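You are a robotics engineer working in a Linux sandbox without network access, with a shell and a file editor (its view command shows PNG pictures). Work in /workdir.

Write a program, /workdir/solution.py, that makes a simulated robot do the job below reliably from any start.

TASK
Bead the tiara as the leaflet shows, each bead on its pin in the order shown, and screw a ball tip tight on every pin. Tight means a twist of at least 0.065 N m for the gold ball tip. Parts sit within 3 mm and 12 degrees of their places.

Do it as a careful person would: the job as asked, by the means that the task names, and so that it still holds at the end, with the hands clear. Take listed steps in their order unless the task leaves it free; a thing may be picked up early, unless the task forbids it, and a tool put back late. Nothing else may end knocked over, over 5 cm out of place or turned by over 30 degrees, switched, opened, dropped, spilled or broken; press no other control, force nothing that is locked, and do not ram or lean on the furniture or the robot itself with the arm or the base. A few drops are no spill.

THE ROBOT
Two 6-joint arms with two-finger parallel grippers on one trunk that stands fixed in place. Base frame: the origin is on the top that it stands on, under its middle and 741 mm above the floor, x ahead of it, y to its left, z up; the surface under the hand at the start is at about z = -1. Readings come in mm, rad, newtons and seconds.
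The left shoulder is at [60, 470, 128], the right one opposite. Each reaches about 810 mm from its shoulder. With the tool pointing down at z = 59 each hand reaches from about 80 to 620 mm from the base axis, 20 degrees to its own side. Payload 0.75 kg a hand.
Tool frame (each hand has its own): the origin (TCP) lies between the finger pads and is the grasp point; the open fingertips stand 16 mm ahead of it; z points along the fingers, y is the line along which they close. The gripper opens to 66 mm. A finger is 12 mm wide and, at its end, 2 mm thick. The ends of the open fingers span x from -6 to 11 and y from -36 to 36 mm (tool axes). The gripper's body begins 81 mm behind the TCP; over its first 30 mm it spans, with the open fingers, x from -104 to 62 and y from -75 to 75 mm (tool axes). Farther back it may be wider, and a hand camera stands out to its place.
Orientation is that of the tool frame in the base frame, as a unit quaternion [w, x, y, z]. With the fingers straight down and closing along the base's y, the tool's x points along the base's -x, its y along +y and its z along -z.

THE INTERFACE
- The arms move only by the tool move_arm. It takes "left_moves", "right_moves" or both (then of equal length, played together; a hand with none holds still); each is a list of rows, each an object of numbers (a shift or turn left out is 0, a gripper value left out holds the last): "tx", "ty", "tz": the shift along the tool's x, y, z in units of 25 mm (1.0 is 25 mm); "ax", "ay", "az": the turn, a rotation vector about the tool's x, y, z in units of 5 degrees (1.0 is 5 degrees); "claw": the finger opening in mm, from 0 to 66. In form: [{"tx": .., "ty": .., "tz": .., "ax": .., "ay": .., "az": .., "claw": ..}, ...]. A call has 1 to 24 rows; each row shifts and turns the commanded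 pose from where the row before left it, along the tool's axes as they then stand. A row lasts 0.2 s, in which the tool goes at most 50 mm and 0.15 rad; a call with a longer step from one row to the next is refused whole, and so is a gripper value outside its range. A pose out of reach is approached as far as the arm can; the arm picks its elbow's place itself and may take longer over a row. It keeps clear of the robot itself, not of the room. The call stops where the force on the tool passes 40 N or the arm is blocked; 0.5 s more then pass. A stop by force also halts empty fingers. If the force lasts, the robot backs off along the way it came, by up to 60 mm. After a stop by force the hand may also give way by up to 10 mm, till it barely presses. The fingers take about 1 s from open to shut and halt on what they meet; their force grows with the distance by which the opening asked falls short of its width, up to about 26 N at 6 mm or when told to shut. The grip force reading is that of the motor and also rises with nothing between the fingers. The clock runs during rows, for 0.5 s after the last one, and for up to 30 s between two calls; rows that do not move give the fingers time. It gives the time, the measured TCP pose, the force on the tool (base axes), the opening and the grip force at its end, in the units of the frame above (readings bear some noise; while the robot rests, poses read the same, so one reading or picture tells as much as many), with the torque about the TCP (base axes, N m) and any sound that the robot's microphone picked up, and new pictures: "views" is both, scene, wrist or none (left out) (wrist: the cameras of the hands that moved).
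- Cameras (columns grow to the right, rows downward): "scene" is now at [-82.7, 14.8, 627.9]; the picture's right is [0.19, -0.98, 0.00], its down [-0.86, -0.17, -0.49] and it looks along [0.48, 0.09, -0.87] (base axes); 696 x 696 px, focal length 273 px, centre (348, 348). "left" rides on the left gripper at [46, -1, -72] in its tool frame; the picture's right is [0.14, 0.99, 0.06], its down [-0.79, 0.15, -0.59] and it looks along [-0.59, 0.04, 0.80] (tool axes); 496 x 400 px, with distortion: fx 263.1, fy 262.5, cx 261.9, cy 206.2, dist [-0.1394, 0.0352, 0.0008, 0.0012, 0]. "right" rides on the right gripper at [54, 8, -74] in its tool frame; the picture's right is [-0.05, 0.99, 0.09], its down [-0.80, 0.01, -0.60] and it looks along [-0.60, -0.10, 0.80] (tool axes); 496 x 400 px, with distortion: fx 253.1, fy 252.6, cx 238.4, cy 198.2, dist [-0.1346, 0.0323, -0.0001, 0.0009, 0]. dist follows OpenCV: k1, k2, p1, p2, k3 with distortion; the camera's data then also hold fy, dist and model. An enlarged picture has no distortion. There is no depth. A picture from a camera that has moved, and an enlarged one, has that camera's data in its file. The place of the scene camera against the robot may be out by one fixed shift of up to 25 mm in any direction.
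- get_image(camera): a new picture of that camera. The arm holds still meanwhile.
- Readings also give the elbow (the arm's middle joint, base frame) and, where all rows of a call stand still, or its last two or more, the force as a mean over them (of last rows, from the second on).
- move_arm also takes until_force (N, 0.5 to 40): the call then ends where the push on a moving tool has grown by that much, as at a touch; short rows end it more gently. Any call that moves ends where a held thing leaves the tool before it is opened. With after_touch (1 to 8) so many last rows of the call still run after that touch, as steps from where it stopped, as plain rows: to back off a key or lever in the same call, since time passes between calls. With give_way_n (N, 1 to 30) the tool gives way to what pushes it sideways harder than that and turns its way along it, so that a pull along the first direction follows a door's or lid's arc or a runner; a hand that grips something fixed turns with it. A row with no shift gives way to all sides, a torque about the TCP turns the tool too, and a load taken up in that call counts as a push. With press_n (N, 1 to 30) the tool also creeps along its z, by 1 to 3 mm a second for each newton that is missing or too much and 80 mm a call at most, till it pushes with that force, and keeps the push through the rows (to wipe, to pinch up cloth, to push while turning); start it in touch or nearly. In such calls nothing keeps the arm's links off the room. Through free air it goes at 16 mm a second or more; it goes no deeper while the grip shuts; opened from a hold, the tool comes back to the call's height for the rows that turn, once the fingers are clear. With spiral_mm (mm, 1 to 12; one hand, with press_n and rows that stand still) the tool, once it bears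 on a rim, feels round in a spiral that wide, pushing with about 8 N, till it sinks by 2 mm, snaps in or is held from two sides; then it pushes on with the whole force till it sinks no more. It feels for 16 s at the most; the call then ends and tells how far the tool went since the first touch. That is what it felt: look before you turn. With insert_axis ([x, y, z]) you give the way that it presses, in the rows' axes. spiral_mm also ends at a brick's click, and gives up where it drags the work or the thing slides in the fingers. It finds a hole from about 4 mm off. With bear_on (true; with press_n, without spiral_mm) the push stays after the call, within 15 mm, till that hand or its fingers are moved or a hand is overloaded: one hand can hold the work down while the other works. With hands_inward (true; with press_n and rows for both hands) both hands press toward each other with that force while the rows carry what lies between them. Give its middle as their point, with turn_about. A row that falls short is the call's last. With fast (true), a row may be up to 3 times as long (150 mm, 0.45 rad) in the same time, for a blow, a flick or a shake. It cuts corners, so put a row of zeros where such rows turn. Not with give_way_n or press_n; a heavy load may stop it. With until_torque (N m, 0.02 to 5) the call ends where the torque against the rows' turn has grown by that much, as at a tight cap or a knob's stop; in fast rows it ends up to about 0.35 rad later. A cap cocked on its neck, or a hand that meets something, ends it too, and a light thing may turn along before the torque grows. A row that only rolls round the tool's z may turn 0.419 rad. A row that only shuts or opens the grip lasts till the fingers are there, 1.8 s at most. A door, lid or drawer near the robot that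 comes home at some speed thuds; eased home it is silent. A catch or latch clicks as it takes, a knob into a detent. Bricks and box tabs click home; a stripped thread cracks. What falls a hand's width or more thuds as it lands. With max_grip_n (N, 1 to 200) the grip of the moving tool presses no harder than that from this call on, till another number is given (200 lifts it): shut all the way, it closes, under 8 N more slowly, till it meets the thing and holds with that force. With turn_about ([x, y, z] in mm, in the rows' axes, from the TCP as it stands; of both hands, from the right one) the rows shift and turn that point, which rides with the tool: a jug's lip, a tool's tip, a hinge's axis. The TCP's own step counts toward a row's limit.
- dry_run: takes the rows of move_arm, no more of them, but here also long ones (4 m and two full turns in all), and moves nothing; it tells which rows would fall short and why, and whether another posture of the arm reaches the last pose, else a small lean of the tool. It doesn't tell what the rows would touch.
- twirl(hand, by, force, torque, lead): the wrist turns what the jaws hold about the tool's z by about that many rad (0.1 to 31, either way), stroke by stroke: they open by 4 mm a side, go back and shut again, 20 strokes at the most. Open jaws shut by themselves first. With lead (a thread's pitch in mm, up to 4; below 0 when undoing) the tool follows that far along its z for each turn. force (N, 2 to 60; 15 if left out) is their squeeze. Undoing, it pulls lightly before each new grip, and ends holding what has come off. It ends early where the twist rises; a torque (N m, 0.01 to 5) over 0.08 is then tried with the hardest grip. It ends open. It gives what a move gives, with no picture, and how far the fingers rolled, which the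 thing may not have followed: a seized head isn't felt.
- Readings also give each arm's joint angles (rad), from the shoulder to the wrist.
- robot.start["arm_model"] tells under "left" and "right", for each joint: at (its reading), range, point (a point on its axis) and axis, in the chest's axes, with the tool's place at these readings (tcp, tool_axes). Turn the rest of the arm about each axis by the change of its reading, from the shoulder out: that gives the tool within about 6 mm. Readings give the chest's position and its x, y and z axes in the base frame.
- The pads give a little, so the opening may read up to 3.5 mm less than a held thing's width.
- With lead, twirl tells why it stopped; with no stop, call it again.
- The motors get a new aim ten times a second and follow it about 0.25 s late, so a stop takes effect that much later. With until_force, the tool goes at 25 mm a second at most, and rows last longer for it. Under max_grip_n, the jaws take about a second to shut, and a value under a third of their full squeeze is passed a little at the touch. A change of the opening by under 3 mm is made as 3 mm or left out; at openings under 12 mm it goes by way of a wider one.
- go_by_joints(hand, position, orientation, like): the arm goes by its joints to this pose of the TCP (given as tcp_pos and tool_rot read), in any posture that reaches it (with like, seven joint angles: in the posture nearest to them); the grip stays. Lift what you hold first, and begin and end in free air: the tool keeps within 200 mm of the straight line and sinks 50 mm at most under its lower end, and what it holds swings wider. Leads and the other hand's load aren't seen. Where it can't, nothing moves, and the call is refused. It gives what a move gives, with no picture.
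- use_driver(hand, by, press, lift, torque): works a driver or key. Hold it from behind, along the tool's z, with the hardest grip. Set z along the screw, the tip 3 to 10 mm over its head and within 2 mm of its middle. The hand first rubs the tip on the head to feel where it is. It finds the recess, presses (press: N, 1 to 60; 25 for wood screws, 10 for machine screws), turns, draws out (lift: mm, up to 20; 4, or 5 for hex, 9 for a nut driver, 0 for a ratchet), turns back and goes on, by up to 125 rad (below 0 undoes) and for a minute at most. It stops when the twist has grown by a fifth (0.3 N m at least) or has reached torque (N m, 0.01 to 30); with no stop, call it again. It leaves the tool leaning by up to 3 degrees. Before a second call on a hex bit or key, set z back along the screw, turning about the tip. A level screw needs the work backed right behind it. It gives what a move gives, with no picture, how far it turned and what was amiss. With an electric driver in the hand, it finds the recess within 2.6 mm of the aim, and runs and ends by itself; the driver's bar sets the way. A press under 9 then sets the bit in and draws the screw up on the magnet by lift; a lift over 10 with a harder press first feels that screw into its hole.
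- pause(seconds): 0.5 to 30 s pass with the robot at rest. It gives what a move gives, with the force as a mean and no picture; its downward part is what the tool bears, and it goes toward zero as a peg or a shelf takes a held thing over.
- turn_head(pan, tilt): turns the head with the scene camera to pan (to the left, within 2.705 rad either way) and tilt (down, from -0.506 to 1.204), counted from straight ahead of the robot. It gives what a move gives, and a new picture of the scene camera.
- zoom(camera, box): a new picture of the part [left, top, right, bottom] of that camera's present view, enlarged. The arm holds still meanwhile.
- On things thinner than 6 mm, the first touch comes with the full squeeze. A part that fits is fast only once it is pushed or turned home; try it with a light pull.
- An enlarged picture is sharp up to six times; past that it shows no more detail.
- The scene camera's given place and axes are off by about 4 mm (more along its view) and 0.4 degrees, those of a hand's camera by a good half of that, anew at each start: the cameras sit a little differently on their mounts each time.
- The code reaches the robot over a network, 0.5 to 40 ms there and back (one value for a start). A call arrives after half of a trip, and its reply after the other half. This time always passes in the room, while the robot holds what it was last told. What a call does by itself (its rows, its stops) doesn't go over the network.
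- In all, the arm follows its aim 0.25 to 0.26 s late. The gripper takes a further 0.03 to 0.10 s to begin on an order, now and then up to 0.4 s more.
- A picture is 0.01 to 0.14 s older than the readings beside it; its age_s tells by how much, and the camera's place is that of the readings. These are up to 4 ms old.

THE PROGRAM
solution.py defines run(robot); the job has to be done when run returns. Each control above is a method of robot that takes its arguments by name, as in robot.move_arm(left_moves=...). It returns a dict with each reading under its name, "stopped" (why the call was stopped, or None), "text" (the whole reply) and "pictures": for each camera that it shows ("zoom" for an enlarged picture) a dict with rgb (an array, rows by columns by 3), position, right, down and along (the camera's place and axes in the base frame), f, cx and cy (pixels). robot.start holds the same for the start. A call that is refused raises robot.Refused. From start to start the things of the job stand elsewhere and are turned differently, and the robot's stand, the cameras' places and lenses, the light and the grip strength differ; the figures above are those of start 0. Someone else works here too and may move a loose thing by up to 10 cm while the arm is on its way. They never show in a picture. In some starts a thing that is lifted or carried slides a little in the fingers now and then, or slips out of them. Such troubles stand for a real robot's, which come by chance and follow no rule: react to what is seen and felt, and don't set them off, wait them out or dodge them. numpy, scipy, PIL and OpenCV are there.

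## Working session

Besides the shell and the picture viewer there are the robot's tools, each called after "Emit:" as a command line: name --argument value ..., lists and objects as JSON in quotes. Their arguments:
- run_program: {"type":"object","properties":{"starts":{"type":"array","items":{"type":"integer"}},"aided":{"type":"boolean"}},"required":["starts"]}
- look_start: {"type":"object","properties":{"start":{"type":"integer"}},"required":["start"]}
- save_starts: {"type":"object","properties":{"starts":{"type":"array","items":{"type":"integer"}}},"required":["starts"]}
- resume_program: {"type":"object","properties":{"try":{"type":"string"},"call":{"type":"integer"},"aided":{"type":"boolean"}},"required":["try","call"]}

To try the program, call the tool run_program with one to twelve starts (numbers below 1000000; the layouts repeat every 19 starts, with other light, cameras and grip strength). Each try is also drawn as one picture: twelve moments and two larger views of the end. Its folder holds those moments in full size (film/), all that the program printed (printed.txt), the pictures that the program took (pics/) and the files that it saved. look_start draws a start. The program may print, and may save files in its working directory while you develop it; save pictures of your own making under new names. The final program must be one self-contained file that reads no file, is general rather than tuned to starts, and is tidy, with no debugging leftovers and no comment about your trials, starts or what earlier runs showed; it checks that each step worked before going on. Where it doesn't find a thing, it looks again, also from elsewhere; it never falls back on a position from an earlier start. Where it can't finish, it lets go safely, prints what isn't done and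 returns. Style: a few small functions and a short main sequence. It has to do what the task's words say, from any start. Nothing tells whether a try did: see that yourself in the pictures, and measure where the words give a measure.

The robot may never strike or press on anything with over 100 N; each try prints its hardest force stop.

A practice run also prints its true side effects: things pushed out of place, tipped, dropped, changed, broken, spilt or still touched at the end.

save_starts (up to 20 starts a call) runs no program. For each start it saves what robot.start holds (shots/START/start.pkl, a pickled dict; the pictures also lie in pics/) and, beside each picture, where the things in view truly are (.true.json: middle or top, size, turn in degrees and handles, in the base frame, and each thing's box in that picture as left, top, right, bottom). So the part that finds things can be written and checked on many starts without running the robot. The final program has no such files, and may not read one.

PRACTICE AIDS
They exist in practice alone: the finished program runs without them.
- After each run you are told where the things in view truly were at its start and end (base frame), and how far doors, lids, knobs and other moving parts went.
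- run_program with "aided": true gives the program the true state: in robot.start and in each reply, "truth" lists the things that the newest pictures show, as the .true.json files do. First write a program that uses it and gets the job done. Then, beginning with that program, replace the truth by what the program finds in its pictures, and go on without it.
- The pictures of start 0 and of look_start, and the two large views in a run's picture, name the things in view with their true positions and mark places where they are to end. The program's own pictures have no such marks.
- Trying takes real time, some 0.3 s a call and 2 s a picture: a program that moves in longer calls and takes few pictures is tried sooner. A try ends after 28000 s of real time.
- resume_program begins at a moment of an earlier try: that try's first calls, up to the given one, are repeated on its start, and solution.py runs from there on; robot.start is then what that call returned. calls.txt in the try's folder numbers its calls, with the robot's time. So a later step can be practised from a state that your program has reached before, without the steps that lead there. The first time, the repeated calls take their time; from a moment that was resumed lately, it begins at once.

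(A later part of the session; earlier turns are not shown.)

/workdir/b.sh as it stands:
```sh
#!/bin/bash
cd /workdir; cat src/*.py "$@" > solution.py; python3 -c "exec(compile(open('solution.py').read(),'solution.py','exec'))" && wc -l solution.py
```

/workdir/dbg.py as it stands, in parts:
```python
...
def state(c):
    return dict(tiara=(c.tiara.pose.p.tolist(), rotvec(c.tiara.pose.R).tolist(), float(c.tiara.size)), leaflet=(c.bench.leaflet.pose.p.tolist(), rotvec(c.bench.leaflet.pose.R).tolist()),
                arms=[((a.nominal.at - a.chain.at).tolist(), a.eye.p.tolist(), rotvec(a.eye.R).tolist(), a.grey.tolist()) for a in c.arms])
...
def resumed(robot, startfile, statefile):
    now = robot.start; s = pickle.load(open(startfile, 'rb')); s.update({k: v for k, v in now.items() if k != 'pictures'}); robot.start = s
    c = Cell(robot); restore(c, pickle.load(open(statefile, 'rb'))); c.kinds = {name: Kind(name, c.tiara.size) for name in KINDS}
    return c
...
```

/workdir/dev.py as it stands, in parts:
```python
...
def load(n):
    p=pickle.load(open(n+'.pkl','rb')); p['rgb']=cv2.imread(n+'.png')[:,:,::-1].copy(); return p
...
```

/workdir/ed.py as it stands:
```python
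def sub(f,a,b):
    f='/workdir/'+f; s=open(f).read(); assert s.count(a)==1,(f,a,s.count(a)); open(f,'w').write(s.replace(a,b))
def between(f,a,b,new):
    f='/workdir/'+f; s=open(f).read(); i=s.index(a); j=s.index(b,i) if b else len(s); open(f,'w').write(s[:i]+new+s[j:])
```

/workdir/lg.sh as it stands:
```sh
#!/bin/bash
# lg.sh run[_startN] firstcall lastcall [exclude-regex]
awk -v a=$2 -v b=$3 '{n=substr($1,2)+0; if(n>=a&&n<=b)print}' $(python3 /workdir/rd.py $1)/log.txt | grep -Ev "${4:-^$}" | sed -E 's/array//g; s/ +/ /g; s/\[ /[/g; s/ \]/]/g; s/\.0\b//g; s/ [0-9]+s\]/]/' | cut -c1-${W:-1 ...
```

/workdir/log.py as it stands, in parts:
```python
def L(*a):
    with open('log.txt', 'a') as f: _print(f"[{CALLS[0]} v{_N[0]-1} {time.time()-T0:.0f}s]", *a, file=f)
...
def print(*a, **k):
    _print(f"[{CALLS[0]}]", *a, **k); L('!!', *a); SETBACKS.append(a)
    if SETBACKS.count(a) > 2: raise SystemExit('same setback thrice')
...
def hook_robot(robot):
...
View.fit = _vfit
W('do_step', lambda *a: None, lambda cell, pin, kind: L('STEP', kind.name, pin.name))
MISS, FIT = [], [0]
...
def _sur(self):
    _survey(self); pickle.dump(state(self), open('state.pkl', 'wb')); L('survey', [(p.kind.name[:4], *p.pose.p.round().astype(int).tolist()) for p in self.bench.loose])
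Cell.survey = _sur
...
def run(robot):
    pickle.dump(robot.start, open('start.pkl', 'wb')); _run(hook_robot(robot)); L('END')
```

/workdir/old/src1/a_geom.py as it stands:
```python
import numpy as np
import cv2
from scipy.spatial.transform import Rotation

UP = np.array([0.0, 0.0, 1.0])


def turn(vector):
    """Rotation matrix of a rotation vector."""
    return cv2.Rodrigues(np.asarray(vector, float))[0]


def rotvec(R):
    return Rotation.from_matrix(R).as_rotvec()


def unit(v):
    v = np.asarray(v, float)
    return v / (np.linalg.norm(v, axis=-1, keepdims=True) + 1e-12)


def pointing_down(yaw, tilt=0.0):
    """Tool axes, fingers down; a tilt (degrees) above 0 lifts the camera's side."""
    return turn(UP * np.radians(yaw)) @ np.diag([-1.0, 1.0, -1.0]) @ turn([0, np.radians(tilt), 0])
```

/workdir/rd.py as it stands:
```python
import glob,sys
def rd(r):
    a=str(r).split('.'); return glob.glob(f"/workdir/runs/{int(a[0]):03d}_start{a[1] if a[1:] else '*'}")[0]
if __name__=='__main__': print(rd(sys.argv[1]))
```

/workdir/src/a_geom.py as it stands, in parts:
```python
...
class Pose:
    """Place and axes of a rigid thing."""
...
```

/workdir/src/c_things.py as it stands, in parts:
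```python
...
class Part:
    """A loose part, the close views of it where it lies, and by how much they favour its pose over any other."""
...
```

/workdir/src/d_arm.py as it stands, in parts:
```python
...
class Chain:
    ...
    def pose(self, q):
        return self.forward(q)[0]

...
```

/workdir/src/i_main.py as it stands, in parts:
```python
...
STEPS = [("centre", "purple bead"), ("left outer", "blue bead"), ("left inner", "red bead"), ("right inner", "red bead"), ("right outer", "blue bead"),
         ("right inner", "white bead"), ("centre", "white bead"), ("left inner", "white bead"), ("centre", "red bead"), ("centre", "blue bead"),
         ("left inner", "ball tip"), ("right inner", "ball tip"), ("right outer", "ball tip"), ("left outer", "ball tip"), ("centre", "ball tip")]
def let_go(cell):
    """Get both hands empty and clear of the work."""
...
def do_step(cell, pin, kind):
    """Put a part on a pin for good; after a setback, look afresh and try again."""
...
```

```bash
cd /workdir && python3 - <<'E'
from ed import *
sub('log.py',"lambda cell, pin, kind: L('STEP', kind.name, pin.name))","""lambda cell, pin, kind: (L('STEP', kind.name, pin.name), pickle.dump(dict(state(cell), stacks=[[k.name for k in p.stack] for p in cell.tiara.pins], head=(cell.head.p, cell.head.R), lens=cell.lens, grey=cell.grey, kit=(cell.bench.kit.p, cell.bench.kit.R),
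  loose=[(p.kind.name, p.pose.p) for p in cell.bench.loose], aims=[a.aim for a in cell.arms], step=(pin.name, kind.name)), open(f'step{CALLS[0]}.pkl', 'wb'))))""")
E
cat > res.sh <<'E'
#!/bin/bash
# res.sh run call [nsteps]: build a solution that goes on from a step's beginning
d=$(python3 /workdir/rd.py $1)
cat > /workdir/e4.py <<X


def run(robot):
    f = '$d/step$2.pkl'; s = pickle.load(open(f, 'rb')); CALLS[0] = $2
    robot = hook_robot(robot); cell = resumed(robot, '$d/start.pkl', f); pickle.dump(robot.start, open('start.pkl', 'wb')); pickle.dump(s, open('state.pkl', 'wb'))
    cell.bench.kit, cell.head, cell.lens, cell.grey = Pose(*s['kit']), Pose(*s['head']), s['lens'], s['grey']
    for pin, st in zip(cell.tiara.pins, s['stacks']): pin.stack = [cell.kinds[n] for n in st]
    for a, aim in zip(cell.arms, s['aims']): a.aim = aim
    cell.bench.loose = [Part(cell.kinds[n], p) for n, p in s['loose']]
    for name, kind in STEPS[STEPS.index(s['step']):][:${3:-99}]:
        do_step(cell, next(pin for pin in cell.tiara.pins if pin.name == name), cell.kinds[kind])
    let_go(cell); L('END')
X
/workdir/b.sh dbg.py log.py e4.py
E
chmod +x res.sh; ./b.sh dbg.py log.py
```

```text
1556 solution.py
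```

Emit:
run_program --starts '[7,13]' --aided true

```text
start 7: the program ran to its end; ended at 1278 s after 781 calls; force stops 0; side effects: none; picture: runs/028_start7/film.png
truly, at the start (base frame, mm): large purple bead middle [182.0, 174.0, 10.0], turned -50.0 degrees; white bead middle [304.0, 219.0, 7.0], turned 25.0 degrees; red bead middle [86.0, 156.0, -2.0], turned 174.0 degrees; long blue bead middle [123.0, -19.0, 7.0], turned -68.0 degrees; red bead middle [305.0, -222.0, 8.0], turned 36.0 degrees; white bead middle [16.0, 97.0, -3.0], turned 42.0 degrees; red bead middle [81.0, -124.0, -2.0], turned -100.0 degrees; white bead middle [321.0, 272.0, 7.0], turned 10.0 degrees; long blue bead middle [335.0, 134.0, -3.0], turned 68.0 degrees; long blue bead middle [285.0, 245.0, 7.0], turned -31.0 degrees; gold ball tip middle [322.0, -90.0, 8.0], turned -22.0 degrees; gold ball tip middle [169.0, -262.0, -2.0], turned -89.0 degrees; gold ball tip middle [181.0, -74.0, 8.0], turned 30.0 degrees; gold ball tip middle [254.0, -243.0, -2.0], turned 115.0 degrees; gold ball tip middle [288.0, 178.0, 8.0], turned 75.0 degrees; tiara leaflet middle [465.0, 18.0, 123.0], turned -86.0 degrees
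truly, at the end (base frame, mm): large purple bead middle [172.0, 32.0, 27.0], turned -71.0 degrees; white bead middle [172.0, 32.0, 42.0], turned 66.0 degrees; red bead middle [181.0, -4.0, 26.0], turned 88.0 degrees; white bead middle [182.0, -3.0, 39.0], turned -149.0 degrees; red bead middle [172.0, 32.0, 56.0], turned 162.0 degrees; white bead middle [184.0, 68.0, 39.0], turned -141.0 degrees; long blue bead middle [172.0, 32.0, 72.0], turned -169.0 degrees; long blue bead middle [213.0, 90.0, 27.0], turned -85.0 degrees; gold ball tip middle [171.0, 33.0, 88.0], turned -58.0 degrees; gold ball tip middle [181.0, -3.0, 53.0], turned 139.0 degrees; gold ball tip middle [213.0, 90.0, 43.0], turned 35.0 degrees; gold ball tip middle [209.0, -27.0, 43.0], turned 68.0 degrees; gold ball tip middle [183.0, 68.0, 53.0], turned -158.0 degrees; green bead middle [138.0, 248.0, 8.0], turned -89.0 degrees; yellow bead middle [202.0, -189.0, 7.0], turned -89.0 degrees; tiara band middle [219.0, 31.0, 43.0], turned -92.0 degrees
[331] blue bead for the centre pin: the tiara is not where it was
[494] ball tip for the right inner pin: the ball tip is not where it was seen
[781] The tiara is finished.

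start 13: the program ran to its end; ended at 5 s after 2 calls; force stops 0; side effects: none; picture: runs/028_start13/film.png
truly, at the start (base frame, mm): large purple bead middle [159.0, 233.0, 12.0], turned 23.0 degrees; white bead middle [67.0, 196.0, 9.0], turned 158.0 degrees; red bead middle [124.0, 181.0, 11.0], turned -102.0 degrees; long blue bead middle [129.0, 29.0, 10.0], turned 52.0 degrees; red bead middle [96.0, 61.0, 11.0], turned -36.0 degrees; white bead middle [269.0, -179.0, 9.0], turned -100.0 degrees; red bead middle [239.0, -123.0, 11.0], turned 21.0 degrees; white bead middle [247.0, 204.0, 9.0], turned 177.0 degrees; long blue bead middle [47.0, 240.0, -1.0], turned -134.0 degrees; long blue bead middle [219.0, 403.0, -2.0], turned 46.0 degrees; gold ball tip middle [336.0, 366.0, -1.0], turned -90.0 degrees; gold ball tip middle [307.0, -67.0, 10.0], turned 147.0 degrees; gold ball tip middle [45.0, 289.0, -1.0], turned -103.0 degrees; gold ball tip middle [116.0, -167.0, 10.0], turned 138.0 degrees; gold ball tip middle [153.0, 381.0, -1.0], turned -31.0 degrees; green bead middle [103.0, 321.0, 11.0], turned -87.0 degrees
truly, at the end (base frame, mm): large purple bead middle [159.0, 233.0, 12.0], turned 23.0 degrees; white bead middle [67.0, 196.0, 9.0], turned 158.0 degrees; red bead middle [124.0, 181.0, 11.0], turned -102.0 degrees; long blue bead middle [129.0, 29.0, 10.0], turned 52.0 degrees; red bead middle [96.0, 61.0, 11.0], turned -36.0 degrees; white bead middle [269.0, -179.0, 9.0], turned -100.0 degrees; red bead middle [239.0, -123.0, 11.0], turned 21.0 degrees; white bead middle [247.0, 204.0, 9.0], turned 177.0 degrees; long blue bead middle [47.0, 240.0, -1.0], turned -134.0 degrees; long blue bead middle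 [219.0, 403.0, -2.0], turned 46.0 degrees; gold ball tip middle [336.0, 366.0, -1.0], turned -90.0 degrees; gold ball tip middle [307.0, -67.0, 10.0], turned 147.0 degrees; gold ball tip middle [45.0, 289.0, -1.0], turned -103.0 degrees; gold ball tip middle [116.0, -167.0, 10.0], turned 138.0 degrees; gold ball tip middle [153.0, 381.0, -1.0], turned -31.0 degrees; green bead middle [103.0, 321.0, 11.0], turned -87.0 degrees
[2] Stopped: the right arm was stopped in row 9 (right hand): the arm was blocked (upper arm on something outside); the commanded pose is now the measured one
[2] Not done: purple bead on the centre pin, blue bead on the left outer pin, red bead on the left inner pin, red bead on the right inner pin, blue bead on the right outer pin, white bead on the right inner pin, white bead on the centre pin, white bead on the left inner pin, red bead on the centre pin, blue bead on the centre pin, ball tip on the left inner pin, ball tip on the right inner pin, ball tip on the right outer pin, ball tip on the left outer pin, ball tip on the centre pin
```

View /workdir/runs/028_start7/film.png

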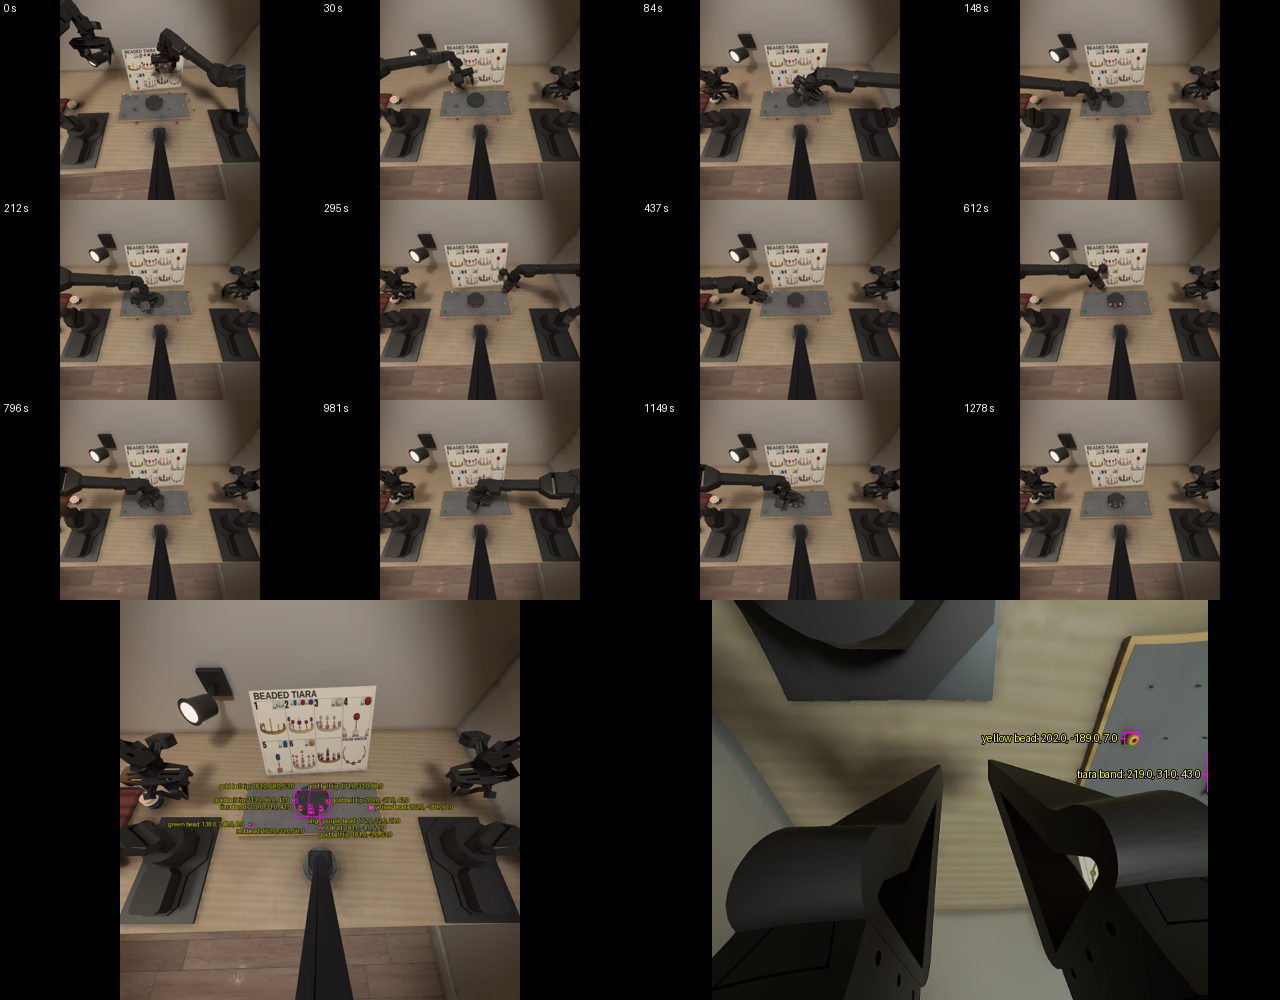

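```bash
cd /workdir; ./lg.sh 28.7 318 335; ./lg.sh 28.7 484 510; ls runs/028_start13/film; python3 -c "
import cv2,glob,numpy as np
f=sorted(glob.glob('runs/028_start13/film/*')); im=cv2.imread('runs/028_start13/film.png'); print(im.shape); cv2.imwrite('pics/a.png',im[im.shape[0]//2:])"
```

```text
[318 v80] set down [230.4 39.8 18.3] lean 73 az 168
[320 v81] learn blue 0.92 [231.3 40.7 19.5] lean 91 az 15 lead 0.50 true[3.7 0.3 -0.5] tilt 90 yaw -75
[322 v82] learn blue 0.82 [231.2 39.8 18.4] lean 88 az 16 lead 0.81 true[3.8 1.2 0.6] tilt 90 yaw -75
[322 v82] plan left tilt -40 phi 48 open 22 direct 
[325 v83] learn blue 0.78 [231.2 39.9 18.4] lean 89 az 16 lead 1.44 true[3.8 1.1 0.6] tilt 90 yaw -75
[329 v83] take True (([4.4, 0. , 12.5]), 10.9, 30.9)
[331 v84] held 0.89 [3.9 0. 12.6] moved [-0.5 0. 0.1] lean 2 az 163 true[3.4 1.7 1.1] tilt 179 yaw 98
[331 v84] !! blue bead for the centre pin: the tiara is not where it was
[333 v85] held 1.00 [4. 0.1 12.4] moved [0.1 0.1 -0.2] lean 9 az -138 true[3.2 0.9 1.2] tilt 173 yaw 158
[485 v121] stroke 11/60 STOP drift [-0.4 -0.2 0.] w 11.5 F [-0.1, -0.1, -0.7] T -0.17
[487 v121] STEP ball tip right inner
[490 v122] learn ball 0.77 [167.2 -262.5 -4.1] lean 0 az 0 lead 0.45 true[1.8 0.5 2.1] tilt 0 yaw -89
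[492 v123] learn ball 0.76 [166.5 -263.5 -2.2] lean 0 az 0 lead 1.00 true[2.5 1.5 0.2] tilt 0 yaw -89
[492 v123] plan right tilt 0 phi 0 open 22 direct 
[494 v124] NO FIT 0.08
[494 v124] NOT SEEN ball tip [166.47 -263.52 -2.2] None
[494 v124] !! ball tip for the right inner pin: the ball tip is not where it was seen
[502 v131] survey [('yell', 200, -189, 7), ('ball', 252, -247, -4), ('ball', 175, -316, -4), ('ball', 177, -76, 6), ('ball', 319, -92, 6), ('gree', 13
[504 v132] learn ball 0.73 [175.1 -313. -4.8] lean 0 az 0 lead 0.33 true[2.9 1. 2.8] tilt 0 yaw -92
[506 v133] learn ball 0.83 [176. -314.2 -2.6] lean 0 az 0 lead 0.88 true[2. 2.2 0.6] tilt 0 yaw -92
[506 v133] plan right tilt 0 phi 0 open 22 direct 
[508 v134] learn ball 0.81 [176. -314. -2.5] lean 0 az 0 lead 1.07 true[2. 2. 0.5] tilt 0 yaw -92
00_0s.png
01_0s.png
02_0s.png
03_0s.png
04_0s.png
05_0s.png
06_5s.png
07_5s.png
08_5s.png
09_5s.png
10_5s.png
11_5s.png
(1000, 1280, 3)
```

View /workdir/pics/a.png

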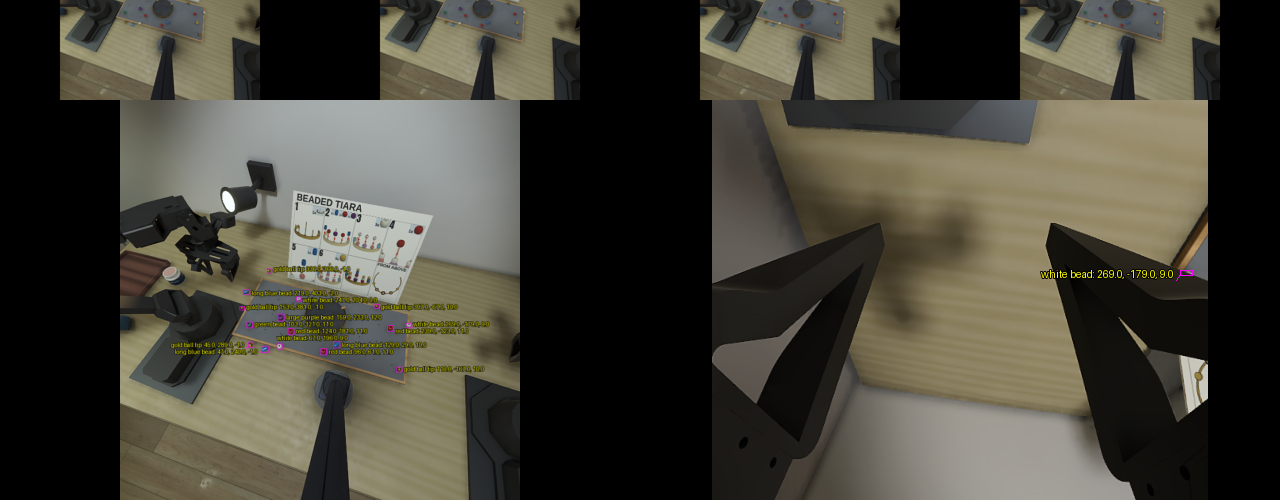

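```bash
cd /workdir && ls && wc -l src/*.py && cat b.sh && cat src/a_geom.py src/d_arm.py
```

```text
b.sh
col.py
data.py
dbg.py
dev.py
e3.py
e4.py
ed.py
lg.sh
log.py
mont.py
old
pe.py
pics
pv.py
pz.py
rd.py
res.sh
rp.py
runs
s1.txt
s2.txt
shots
sim.py
sim2.py
sim3.py
solution.py
src
start0
t1.py
t2.py
truths.txt
   94 src/a_geom.py
  134 src/b_view.py
  243 src/c_things.py
  168 src/d_arm.py
  114 src/e_bench.py
  175 src/f_cell.py
  195 src/g_pick.py
  234 src/h_mount.py
   67 src/i_main.py
 1424 total
#!/bin/bash
cd /workdir; cat src/*.py "$@" > solution.py; python3 -c "exec(compile(open('solution.py').read(),'solution.py','exec'))" && wc -l solution.py
"""Bead the tiara as its leaflet shows and screw a ball tip tight on every pin."""
from itertools import product

import cv2
import numpy as np
from scipy.optimize import least_squares
from scipy.spatial.transform import Rotation

UP = np.array([0.0, 0.0, 1.0])


class Setback(Exception):
    """A step did not work out."""


def first(option):
    """Sort key of options that begin with their cost."""
    return option[0]


def best(fits):
    """The one of some (pose, share) fits with the greatest share."""
    return max(fits, key=lambda fit: fit[1])


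# ---------------------------------------------------------------- geometry (mm, rad)

def turn(vector):
    return cv2.Rodrigues(np.asarray(vector, float))[0]


def rotvec(R):
    return Rotation.from_matrix(R).as_rotvec()


def length(v):
    return np.linalg.norm(v, axis=-1)


def unit(v):
    return np.asarray(v, float) / (length(v)[..., None] + 1e-12)


def angle(a, b):
    return np.arctan2(length(np.cross(a, b)), np.dot(a, b))


def level(degrees):
    """Horizontal direction at an angle from x."""
    return np.array([np.cos(np.radians(degrees)), np.sin(np.radians(degrees)), 0.0])


def standing(axis):
    """Axes whose z is the given direction and whose y is level."""
    return turn(UP * np.arctan2(axis[1], axis[0])) @ turn([0, angle(axis, UP), 0])


def pointing_down(yaw, tilt=0.0):
    """Tool axes, fingers down (degrees); a tilt above 0 lifts the camera's side."""
    return turn(UP * np.radians(yaw)) @ np.diag([-1.0, 1.0, -1.0]) @ turn([0, np.radians(tilt), 0])


def lathe(profile, sides=32):
    """Corners of a solid of revolution about z, from its (radius, height) pairs."""
    a = np.arange(sides) * 2 * np.pi / sides
    return np.vstack([np.c_[r * np.cos(a), r * np.sin(a), np.full(sides, z)] for r, z in profile])


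def block(*spans, spacing=1e3):
    """Points that fill a box."""
    return np.array(list(product(*[np.linspace(a, b, 2 + int(abs(b - a) / spacing)) for a, b in spans])))


class Pose:
    """Place and axes of a rigid thing."""

    def __init__(self, p, R=np.eye(3)):
        self.p, self.R = np.array(p, float), R

    def __call__(self, points):
        return np.asarray(points, float) @ self.R.T + self.p

    def __mul__(self, other):
        return Pose(self(other.p), self.R @ other.R)

    def inverse(self):
        return Pose(-self.R.T @ self.p, self.R.T)

    def moved(self, shift, twist=(0, 0, 0)):
        return Pose(self.p + shift, turn(twist) @ self.R)

    @property
    def axis(self):
        return self.R[:, 2]


# ---------------------------------------------------------------- the arms

SIX = [0, 1, 3, 4, 5, 6]


class Chain:
    """Kinematics of one arm whose joints read short by the given offsets."""

    def __init__(self, start, side, offsets=0.0):
        model, chest = start["arm_model"][side], UP * start["chest position"][2]
        self.at, self.limits = np.array(model["at"])[SIX] - offsets, np.array(model["range"])[SIX]
        self.points, self.axes = np.array(model["point"])[SIX] + chest, unit(np.array(model["axis"])[SIX])
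        self.tool = Pose(model["tcp"] + chest, turn(rotvec(np.array(model["tool_axes"]).T)))
        self.shoulder, self.sense = self.points[1], np.sign(self.axes[5] @ self.tool.axis)

    def forward(self, q):
        """The tool's pose and its Jacobian."""
        R, shift, axes, points = np.eye(3), np.zeros(3), [], []
        for axis, point, change in zip(self.axes, self.points, q - self.at):
            axes.append(R @ axis)
            points.append(R @ point + shift)
            R = R @ turn(axis * change)
            shift = points[-1] - R @ point
        tool, axes = Pose(shift, R) * self.tool, np.array(axes)
        return tool, np.vstack([np.cross(axes, tool.p - np.array(points)).T, axes.T])

    def pose(self, q):
        return self.forward(q)[0]

    def inverse(self, goal, spare=0.0):
        """Joint angles for a pose of the tool, or None where it is not reached with so many rad to spare."""
        wrist, home = goal.p - goal.axis * length(self.tool.p - self.points[4]) - self.shoulder, self.points[4] - self.shoulder
        if not 200 < length(wrist) < 600:
            return None
        swing = (np.arctan2(wrist[1], wrist[0]) - np.arctan2(home[1], home[0])) * self.axes[0, 2]
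        q = np.array([self.at[0] + swing, 0.2, 1.4, 0.0, 1.5, 0.0])
        between = self.pose(q).R.T @ goal.R
        q[5] = np.arctan2(between[1, 0] - between[0, 1], between[0, 0] + between[1, 1]) * self.sense
        for _ in range(25):
            tool, J = self.forward(q)
            step = np.linalg.solve(J, np.r_[goal.p - tool.p, rotvec(goal.R @ tool.R.T)])
            q += step * min(1, 0.4 / (abs(step).max() + 1e-12))
            if abs(step).max() < 1e-4:
                q[5] = (q[5] + np.pi) % (2 * np.pi) - np.pi
                room = min(*q - self.limits[:, 0], *self.limits[:, 1] - q, q[2] - 0.48, 1.73 - abs(q[3]), q[4] - 0.27)
                return q if room > 0.05 + spare else None
        return None


class Arm:
    """One arm with its hand and camera; it moves along joint paths and allows for the joints' friction."""

    def __init__(self, robot, side):
        self.robot, self.side, self.lens = robot, side, robot.start["pictures"][side]
        self.nominal = self.chain = Chain(robot.start, side)
        self.read(robot.start)
        self.aim, self.eye = self.q, self.tool.inverse() * camera_of(self.lens)
        self.held, self.grey, outward = None, np.zeros(2), 1 if side == "left" else -1
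        self.park, *self.waypoints = (self.nominal.inverse(Pose([x, y * outward, z], pointing_down(0)))
                                      for x, y, z in ((170, 390, 170), (230, 200, 170), (130, 200, 170), (200, 280, 70)))

    @property
    def tool(self):
        return self.chain.pose(self.q)

    def cloud(self, opening, laden=False):
        """Points on the hand in the tool's axes, and the margin that each needs."""
        fingers, across = Fingers(opening), np.linspace(0, 1, 3)[:, None, None]
        sections = np.array([fingers.cut(z) for z in range(15, -40, -5)])
        sections = (sections[:, :2].reshape(-1, 3) * across + sections[:, 2:].reshape(-1, 3) * (1 - across)).reshape(-1, 3)
        points = np.vstack([*fingers.both(sections), *fingers.both(block((-24, 32), (4, 28), (-36, -62), spacing=20)),
                            block((-24, 27), (-76, 76), (-64, -100), spacing=20), block((-104, -45), (-25, 25), (-86, -145), spacing=26),
                            self.eye(block((-14, 14), (-14, 14), (-28, 2), spacing=16)), block((-36, 36), (-36, 36), (-115, -235), spacing=40)])
        if laden and self.held:
            points = np.vstack([points, self.held.pose(self.held.kind.solid[::4])])
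        return points, 0.5 + 0.07 * np.maximum(15 - points[:, 2], 0)

    def raised(self, q, rise):
        """Joint angles with the hand higher by that much: straight up, or else swung up at the shoulder."""
        tool, J = self.chain.forward(q)
        above = self.chain.inverse(tool.moved(UP * rise))
        if above is not None and abs(above - q).max() < 1.2:
            return above
        return q + np.eye(6)[1] * rise * np.sign(J[2, 1]) / max(abs(J[2, 1]), 250)

    def read(self, reply):
        """Take the joint angles that agree best with all readings of a reply."""
        q = np.array(reply[self.side + "_joint angles"])[SIX]
        tool, J = self.nominal.forward(q)
        axes = Rotation.from_quat(np.roll(reply[self.side + "_tool_rot"], -1)).as_matrix()
        weight = 1 / np.repeat([0.15, 0.001], 3)
        miss = np.r_[reply[self.side + "_tcp_pos"] - tool.p, rotvec(axes @ tool.R.T)] * weight
        self.q = q + np.linalg.lstsq(np.vstack([J * weight[:, None], np.eye(6) / 0.0006]), np.r_[miss, np.zeros(6)], rcond=None)[0]
        self.opening, self.reply = reply[self.side + "_gripper_width"], reply

    def slack(self, q):
        """By how much the command has to lead each joint: its sag and its friction."""
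        reach = length((self.nominal.pose(q).p - self.nominal.shoulder)[:2])
        return np.array([0, 15 - 0.062 * reach, 0, 0, 0, 0]) / 1e3, np.array([1.2, 2.5 + 0.023 * reach, 6.5, 3.5, 2.5, 2]) / 1e3

    def rows(self, a, b, speed):
        """Rows of move_arm that take the command from joint angles a to b."""
        for count in range(1, 200):
            poses = [self.nominal.pose(q) for q in np.linspace(a, b, count + 1)]
            steps = [before.inverse() * after for before, after in zip(poses, poses[1:])]
            steps = np.array([np.r_[step.p / 25, np.degrees(rotvec(step.R)) / 5] for step in steps])
            if length(steps[:, :3]).max() * 25 < speed * 0.2 and length(steps[:, 3:]).max() < 1.6:
                break
        return [dict(zip(("tx", "ty", "tz", "ax", "ay", "az"), step.tolist())) for step in steps]

    def play(self, rows, **options):
        """Run rows; tells whether a twist that was asked for ended them."""
        for i in range(0, len(rows), 24):
            self.read(self.robot.move_arm(**{self.side + "_moves": rows[i:i + 24]}, **options))
            if self.reply["stopped"]:
                self.aim = self.q
                if "torque grew" not in self.reply["stopped"]:
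                    raise Setback(f"the {self.side} arm was {self.reply['stopped']}")
                return True
        return False

    def follow(self, path, speed=200, opening=None, touching=False):
        """Move through a list of joint angles; the fingers go to the given opening meanwhile."""
        before = last = self.q
        lag, rows = self.aim - self.q, []
        for goal in path:
            sag, friction = self.slack(goal)
            way = np.where(abs(goal - last) > 8e-4, np.sign(goal - last), 0)
            lag = np.where(way != 0, sag + way * friction, lag)
            for aim, pace in [(last + lag, 200)] * (speed < 100) + [(goal + lag, speed)]:
                rows, self.aim = rows + self.rows(self.aim, aim, pace), aim
            before, last = last, goal
        if opening is not None:
            rows[0]["claw"] = float(opening)
        self.play(rows + [{}])
        if not touching:
            likely = np.where((self.q - before) * way > 0.003, lag, np.clip(self.aim - self.q, sag - friction, sag + friction))
            self.aim = self.aim + (self.q + likely - self.aim) * (0.5 if speed < 100 else 0.9)

    def glide(self, goal, speed=50, **options):
        """Move the tool straight to a pose nearby."""
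        now = self.tool
        twist, count = rotvec(goal.R @ now.R.T), 1 + int(length(goal.p - now.p) / 40)
        path = [self.chain.inverse(now.moved((goal.p - now.p) * t, twist * t)) for t in np.arange(1, count + 1) / count]
        if any(q is None or abs(q[5] - self.q[5]) > np.pi for q in path):
            raise Setback(f"a pose is out of the {self.side} arm's reach")
        self.follow(path, speed, **options)

    def rise(self, height):
        self.glide(self.tool.moved(UP * height))

    def roll(self, by, **options):
        """Turn the hand about the tool's z; tells how far it got and whether the twist stopped it."""
        count, before = 1 + int(abs(by) / 0.28), self.q[5]
        self.aim = self.aim + np.eye(6)[5] * by * self.chain.sense
        stopped = self.play([{"az": float(np.degrees(by / count) / 5)}] * count, **options)
        return (self.q[5] - before) * self.chain.sense, stopped

    def grip(self, opening):
        self.play([{"claw": float(opening)}])

    def look(self, point, radius):
        """A view of what lies round a point, with the fingers marked as hiding."""
        view = enlarge(self.robot, self.side, self.lens, self.tool * self.eye, point, radius)
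        view.hide(self.tool(solid) for solid in Fingers(self.opening).solids())
        return view
```

```bash
cd /workdir && cat src/f_cell.py src/i_main.py
```

```text
# ---------------------------------------------------------------- finding things and getting the arms true

class Cell:
    """The robot at its bench."""

    def __init__(self, robot):
        self.robot, self.bench, self.arms = robot, Bench(), [Arm(robot, side) for side in ("left", "right")]
        self.tiara, self.lens, self.head, self.grey = self.bench.tiara, None, None, np.zeros(2)

    def travel(self, arm, goal, opening=None):
        """Take an arm through free air to the given joint angles."""
        for _ in range(2):
            path = self.bench.route(arm, goal)
            if path is None:
                raise Setback(f"there is no free way for the {arm.side} arm")
            arm.follow(path, opening=opening)
            if abs(arm.q - goal).max() < 0.06:
                return
        raise Setback(f"the {arm.side} arm falls short of its goal")

    def park(self, arms):
        for arm in arms:
            if abs(arm.q - arm.park).max() > 0.06:
                self.travel(arm, arm.park)

    def can_go(self, arm, pose):
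        return self.bench.route(arm, arm.chain.inverse(pose)) is not None

    def go(self, arm, pose, opening=None):
        """Take a tool to a pose in free air, with the other arm out of the way."""
        goal = arm.chain.inverse(pose)
        if goal is None:
            raise Setback(f"a pose is out of the {arm.side} arm's reach")
        self.park(other for other in self.arms if other is not arm)
        self.travel(arm, goal, opening)

    def overlook(self, point, radius):
        return enlarge(self.robot, "scene", self.lens, self.head, np.array(point, float), radius)

    def find_kit(self):
        """Find tiara and leaflet from the head; gives the view that shows them."""
        for pan in (0.0, 0.4, -0.4):
            self.lens = self.robot.turn_head(pan=pan, tilt=1.1)["pictures"]["scene"]
            self.head = camera_of(self.lens)
            view, tiara = self.overlook([400, 300 * pan, 60], 380), self.tiara
            starts = [view.align(tiara, Pose([290, 300 * pan, z]), 180) for z in (-40, 5, 50)]
            pose, share = best(view.fit(tiara, view.align(tiara, start.moved(0, UP * yaw), 12), [4, 4, 3, 2, 2], [20, 20, 20, 0.005, 0.005, 0.05])
                               for start in starts for yaw in (-0.2, -0.1, 0, 0.1, 0.2))
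            if share > 0.55:
                self.grey = tiara.grey(view, pose)
                self.bench.kit = tiara.pose = Pose(view.at_height(view.project(pose.p), 5), pose.R)
                self.find_leaflet(view)
                return view
        raise Setback("the tiara is not seen")

    def find_leaflet(self, view):
        leaflet, near = self.bench.leaflet, self.tiara.pose * Pose([150, -10, -9])
        starts = [view.align(leaflet, near.moved(UP * z, UP * yaw), 90) for z in (-15, 15) for yaw in (-0.12, -0.04, 0.04, 0.12)]
        pose, share = best(view.fit(leaflet, start, [12, 8, 6, 4, 3, 2], [30, 30, 15, 0.005, 0.01, 0.1]) for start in starts)
        leaflet.pose = Pose(view.at_height(view.project(pose.p), near.p[2]), pose.R) if share > 0.55 else near * Pose([-40, 0, 0])

    def true_eye(self, arm):
        """Find where a hand's camera sits, from the sight of its open fingers."""
        view = enlarge(self.robot, arm.side, arm.lens, arm.eye, np.array([3.0, 0, 0]), 45)
        pose, share = view.fit(Fingers(arm.opening), Pose([0, 0, 0]), [12, 12, 8, 6, 4, 3, 2], [3, 3, 3, 0.001, 0.001, 0.001])
        if share > 0.6:
            arm.eye = pose.inverse() * arm.eye
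        return share > 0.6

    def sight_tiara(self, arm, doubt):
        """The tiara's pose per unit of size in the axes of a hand's camera, or None; doubt is in mm."""
        tiara = self.tiara
        view = arm.look(tiara.pose([-15, 0, 20]), 100 + doubt)
        starts = [view.align(tiara, tiara.pose.moved(UP * z * doubt), 10 + 1.5 * doubt) for z in (-0.5, 0, 0.5)]
        pose, share = best(view.fit(tiara, view.align(tiara, start.moved(0, UP * yaw * (doubt + 20)), 6), [6, 6, 4, 4, 3, 2, 2], [15] * 3 + [0.06] * 3)
                           for start in starts for yaw in (-0.002, 0, 0.002))
        if share > 0.55:
            arm.grey, seen = tiara.grey(view, pose), view.camera.inverse() * pose
            return Pose(seen.p / tiara.size, seen.R)

    def solve(self, sightings, near):
        """Find the tiara's pose and size and each joint's offset, so that all sightings agree."""
        def unpack(x):
            return Pose(x[:3], turn(UP * x[3])), x[4], dict(zip(self.arms, x[5:].reshape(2, 6)))

        def misses(x):
            pose, size, offsets = unpack(x)
            told = [arm.nominal.pose(q + offsets[arm]) * arm.eye * Pose(seen.p * size, seen.R) for arm, q, seen in sightings]
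            return np.r_[(x - prior) / doubt, np.ravel([np.r_[(t([-30, 0, 20]) - pose([-30, 0, 20])) / 0.6, rotvec(t.R @ pose.R.T) / 0.006] for t in told])]

        prior = np.r_[near.p, rotvec(near.R)[2], 1, np.zeros(12)]
        doubt = np.r_[25, 25, 10, 0.015, 0.05, np.radians([0.8, 0.8, 0.8, 3, 2, 5] * 2)]
        rough = least_squares(misses, prior, x_scale=doubt, loss="soft_l1", f_scale=2, max_nfev=30)
        self.tiara.pose, self.tiara.size, offsets = unpack(least_squares(misses, rough.x, x_scale=doubt, loss="cauchy", f_scale=3, max_nfev=15).x)
        self.bench.kit = self.tiara.pose
        for arm in self.arms:
            arm.chain = Chain(self.robot.start, arm.side, offsets[arm])

    def viewpoints(self, arm):
        """Poses from which a hand sees the tiara, each as unlike the earlier ones as can be."""
        poses = []
        for gap, lean, tilt, yaw in product((190, 140), (0, -0.35, 0.35), (0, -15, 15, -30, 30), range(0, 360, 30)):
            R = pointing_down(yaw, tilt) @ turn([lean, 0, 0])
            poses.append(Pose(self.tiara.pose([-15, 0, 20]) - R @ [-25, 0, gap], R))
        poses = [(pose, arm.chain.inverse(pose.moved(pose.axis * -10), SPARE)) for pose in poses if self.bench.room(arm, pose) > 25]
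        poses = [(pose, q * [3, 3, 3, 1, 1, 0.5]) for pose, q in poses if q is not None and abs(q[5]) < 2.6]
        apart = np.full(len(poses), np.inf)
        for _ in range(min(len(poses), 14)):
            pose, q = poses[apart.argmax()]
            apart = np.minimum(apart, [length(other - q) for _, other in poses])
            yield pose

    def calibrate(self):
        """Look at the tiara from many sides with both hands, to learn where the hands truly are."""
        sightings, near = [], self.tiara.pose
        for arm in self.arms:
            count, eye_found = 0, self.true_eye(arm)
            for pose in self.viewpoints(arm):
                if count < 8 and arm.chain.inverse(pose) is not None:
                    self.go(arm, pose)
                    eye_found, seen = eye_found or self.true_eye(arm), self.sight_tiara(arm, 40 / (1 + 2 * count))
                    if seen:
                        sightings, count = sightings + [(arm, arm.q, seen)], count + 1
                        self.solve(sightings, near)
            if count < 4:
                raise Setback(f"the {arm.side} hand does not see the tiara well enough")

    def get_ready(self):
        """Find the kit, true up hands and head on the tiara, and find the loose parts."""
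        for arm in self.arms:
            arm.follow([arm.park], opening=66)
        view = self.find_kit()
        self.calibrate()
        self.true_head(view)
        self.survey()

    def true_head(self, view):
        tiara = self.tiara
        starts = [view.align(tiara, tiara.pose.moved(view.camera.axis * depth), 40) for depth in (-25, 0, 25)]
        pose, _ = best(view.fit(tiara, start, [4, 4, 3, 2, 2], [20, 20, 20, 0.003, 0.003, 0.01]) for start in starts)
        view.camera = self.head = self.head.moved(tiara.pose.p - pose.p)
        self.find_leaflet(view)
        self.kinds = {name: Kind(name, tiara.size) for name in KINDS}

    def parts_in(self, view, point, grey, kinds, expected=False):
        """Strength, pixel and likely place of each loose part that a view shows."""
        view.hide([self.bench.leaflet.pose(self.bench.leaflet.solid), *self.tiara.worn()])
        for kind in kinds:
            for strength, pixel in kind.spots(view, point, grey, expected):
                above = view.at_height(pixel, self.tiara.pose.p[2] + kind.radius)
                place = view.at_height(pixel, self.bench.floor(above)[2] + kind.radius)
                if self.bench.is_open(place):
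                    yield strength, pixel, Part(kind, place)

    def check_tiara(self):
        """See from the head whether the tiara has been moved, and follow it if so."""
        tiara, view = self.tiara, self.overlook(self.tiara.pose.p, 200)
        starts = [tiara.pose] + [view.align(tiara, tiara.pose.moved(0, UP * yaw), 120) for yaw in (-0.3, -0.15, 0, 0.15, 0.3)]
        pose, share = best(view.fit(tiara, view.align(tiara, start, 8), [4, 4, 3, 2, 2], [20, 20, 0.1, 0.002, 0.002, 0.1]) for start in starts)
        if share > 0.55 and length(pose.p - tiara.pose.p) > 5:
            self.bench.kit = tiara.pose = pose

    def survey(self):
        """Find the loose parts from the head."""
        self.park(self.arms)
        self.check_tiara()
        found = []
        for point in product((110, 360), (-280, 10, 300), [0]):
            found += self.parts_in(self.overlook(point, 165), np.array(point), self.grey, self.kinds.values())
        self.bench.loose = []
        for _, _, part in sorted(found, key=lambda seen: -seen[0]):
            if all(length(part.pose.p - other.pose.p) > 11 for other in self.bench.loose):
                self.bench.loose.append(part)


# ---------------------------------------------------------------- the job

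STEPS = [("centre", "purple bead"), ("left outer", "blue bead"), ("left inner", "red bead"), ("right inner", "red bead"), ("right outer", "blue bead"),
         ("right inner", "white bead"), ("centre", "white bead"), ("left inner", "white bead"), ("centre", "red bead"), ("centre", "blue bead"),
         ("left inner", "ball tip"), ("right inner", "ball tip"), ("right outer", "ball tip"), ("left outer", "ball tip"), ("centre", "ball tip")]


def let_go(cell):
    """Get both hands empty and clear of the work."""
    for arm in cell.arms:
        if arm.held and arm.opening < 2 * arm.held.kind.radius - 5:
            arm.held = None
        if not arm.held and arm.opening < 20:
            arm.grip(23)
        withdraw(cell, arm)
        if arm.held:
            set_down(cell, arm)
    cell.park(cell.arms)


def finish(cell, pin):
    """Check the bead just put on a pin, or tighten its ball tip; then lift the hand clear."""
    arm = min(cell.arms, key=lambda arm: length(arm.tool.p - cell.tiara.end(pin)))
    if not pin.stack[-1].is_bead:
        tighten(cell, pin)
    elif sight_top(cell, arm, pin) is None:
        raise Setback(f"the {pin.stack[-1].name} is not seen on the {pin.name} pin")
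    for arm in cell.arms:
        withdraw(cell, arm)


def do_step(cell, pin, kind):
    """Put a part on a pin for good; after a setback, look afresh and try again."""
    below, offered = list(pin.stack), False
    for attempt in range(8):
        try:
            if attempt:
                let_go(cell)
                pin.stack = below + [kind] * offered
                cell.survey()
            if not (offered and is_on(cell, pin)):
                pin.stack = list(below)
                arm, offered = fetch(cell, kind, pin), True
                mount(cell, arm, pin)
            return finish(cell, pin)
        except Setback as setback:
            print(f"{kind.name} for the {pin.name} pin: {setback}")
    raise Setback("it was tried too often")


def run(robot):
    cell, left = Cell(robot), list(STEPS)
    try:
        cell.get_ready()
        while left:
            name, kind = left[0]
            do_step(cell, next(pin for pin in cell.tiara.pins if pin.name == name), cell.kinds[kind])
            left.pop(0)
    except (Setback, robot.Refused) as setback:
        print(f"Stopped: {setback}")
    try:
        let_go(cell)
    except (Setback, robot.Refused) as setback:
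        print(f"The hands are not put away: {setback}")
    print("Not done: " + ", ".join(f"{kind} on the {name} pin" for name, kind in left) if left else "The tiara is finished.")
```

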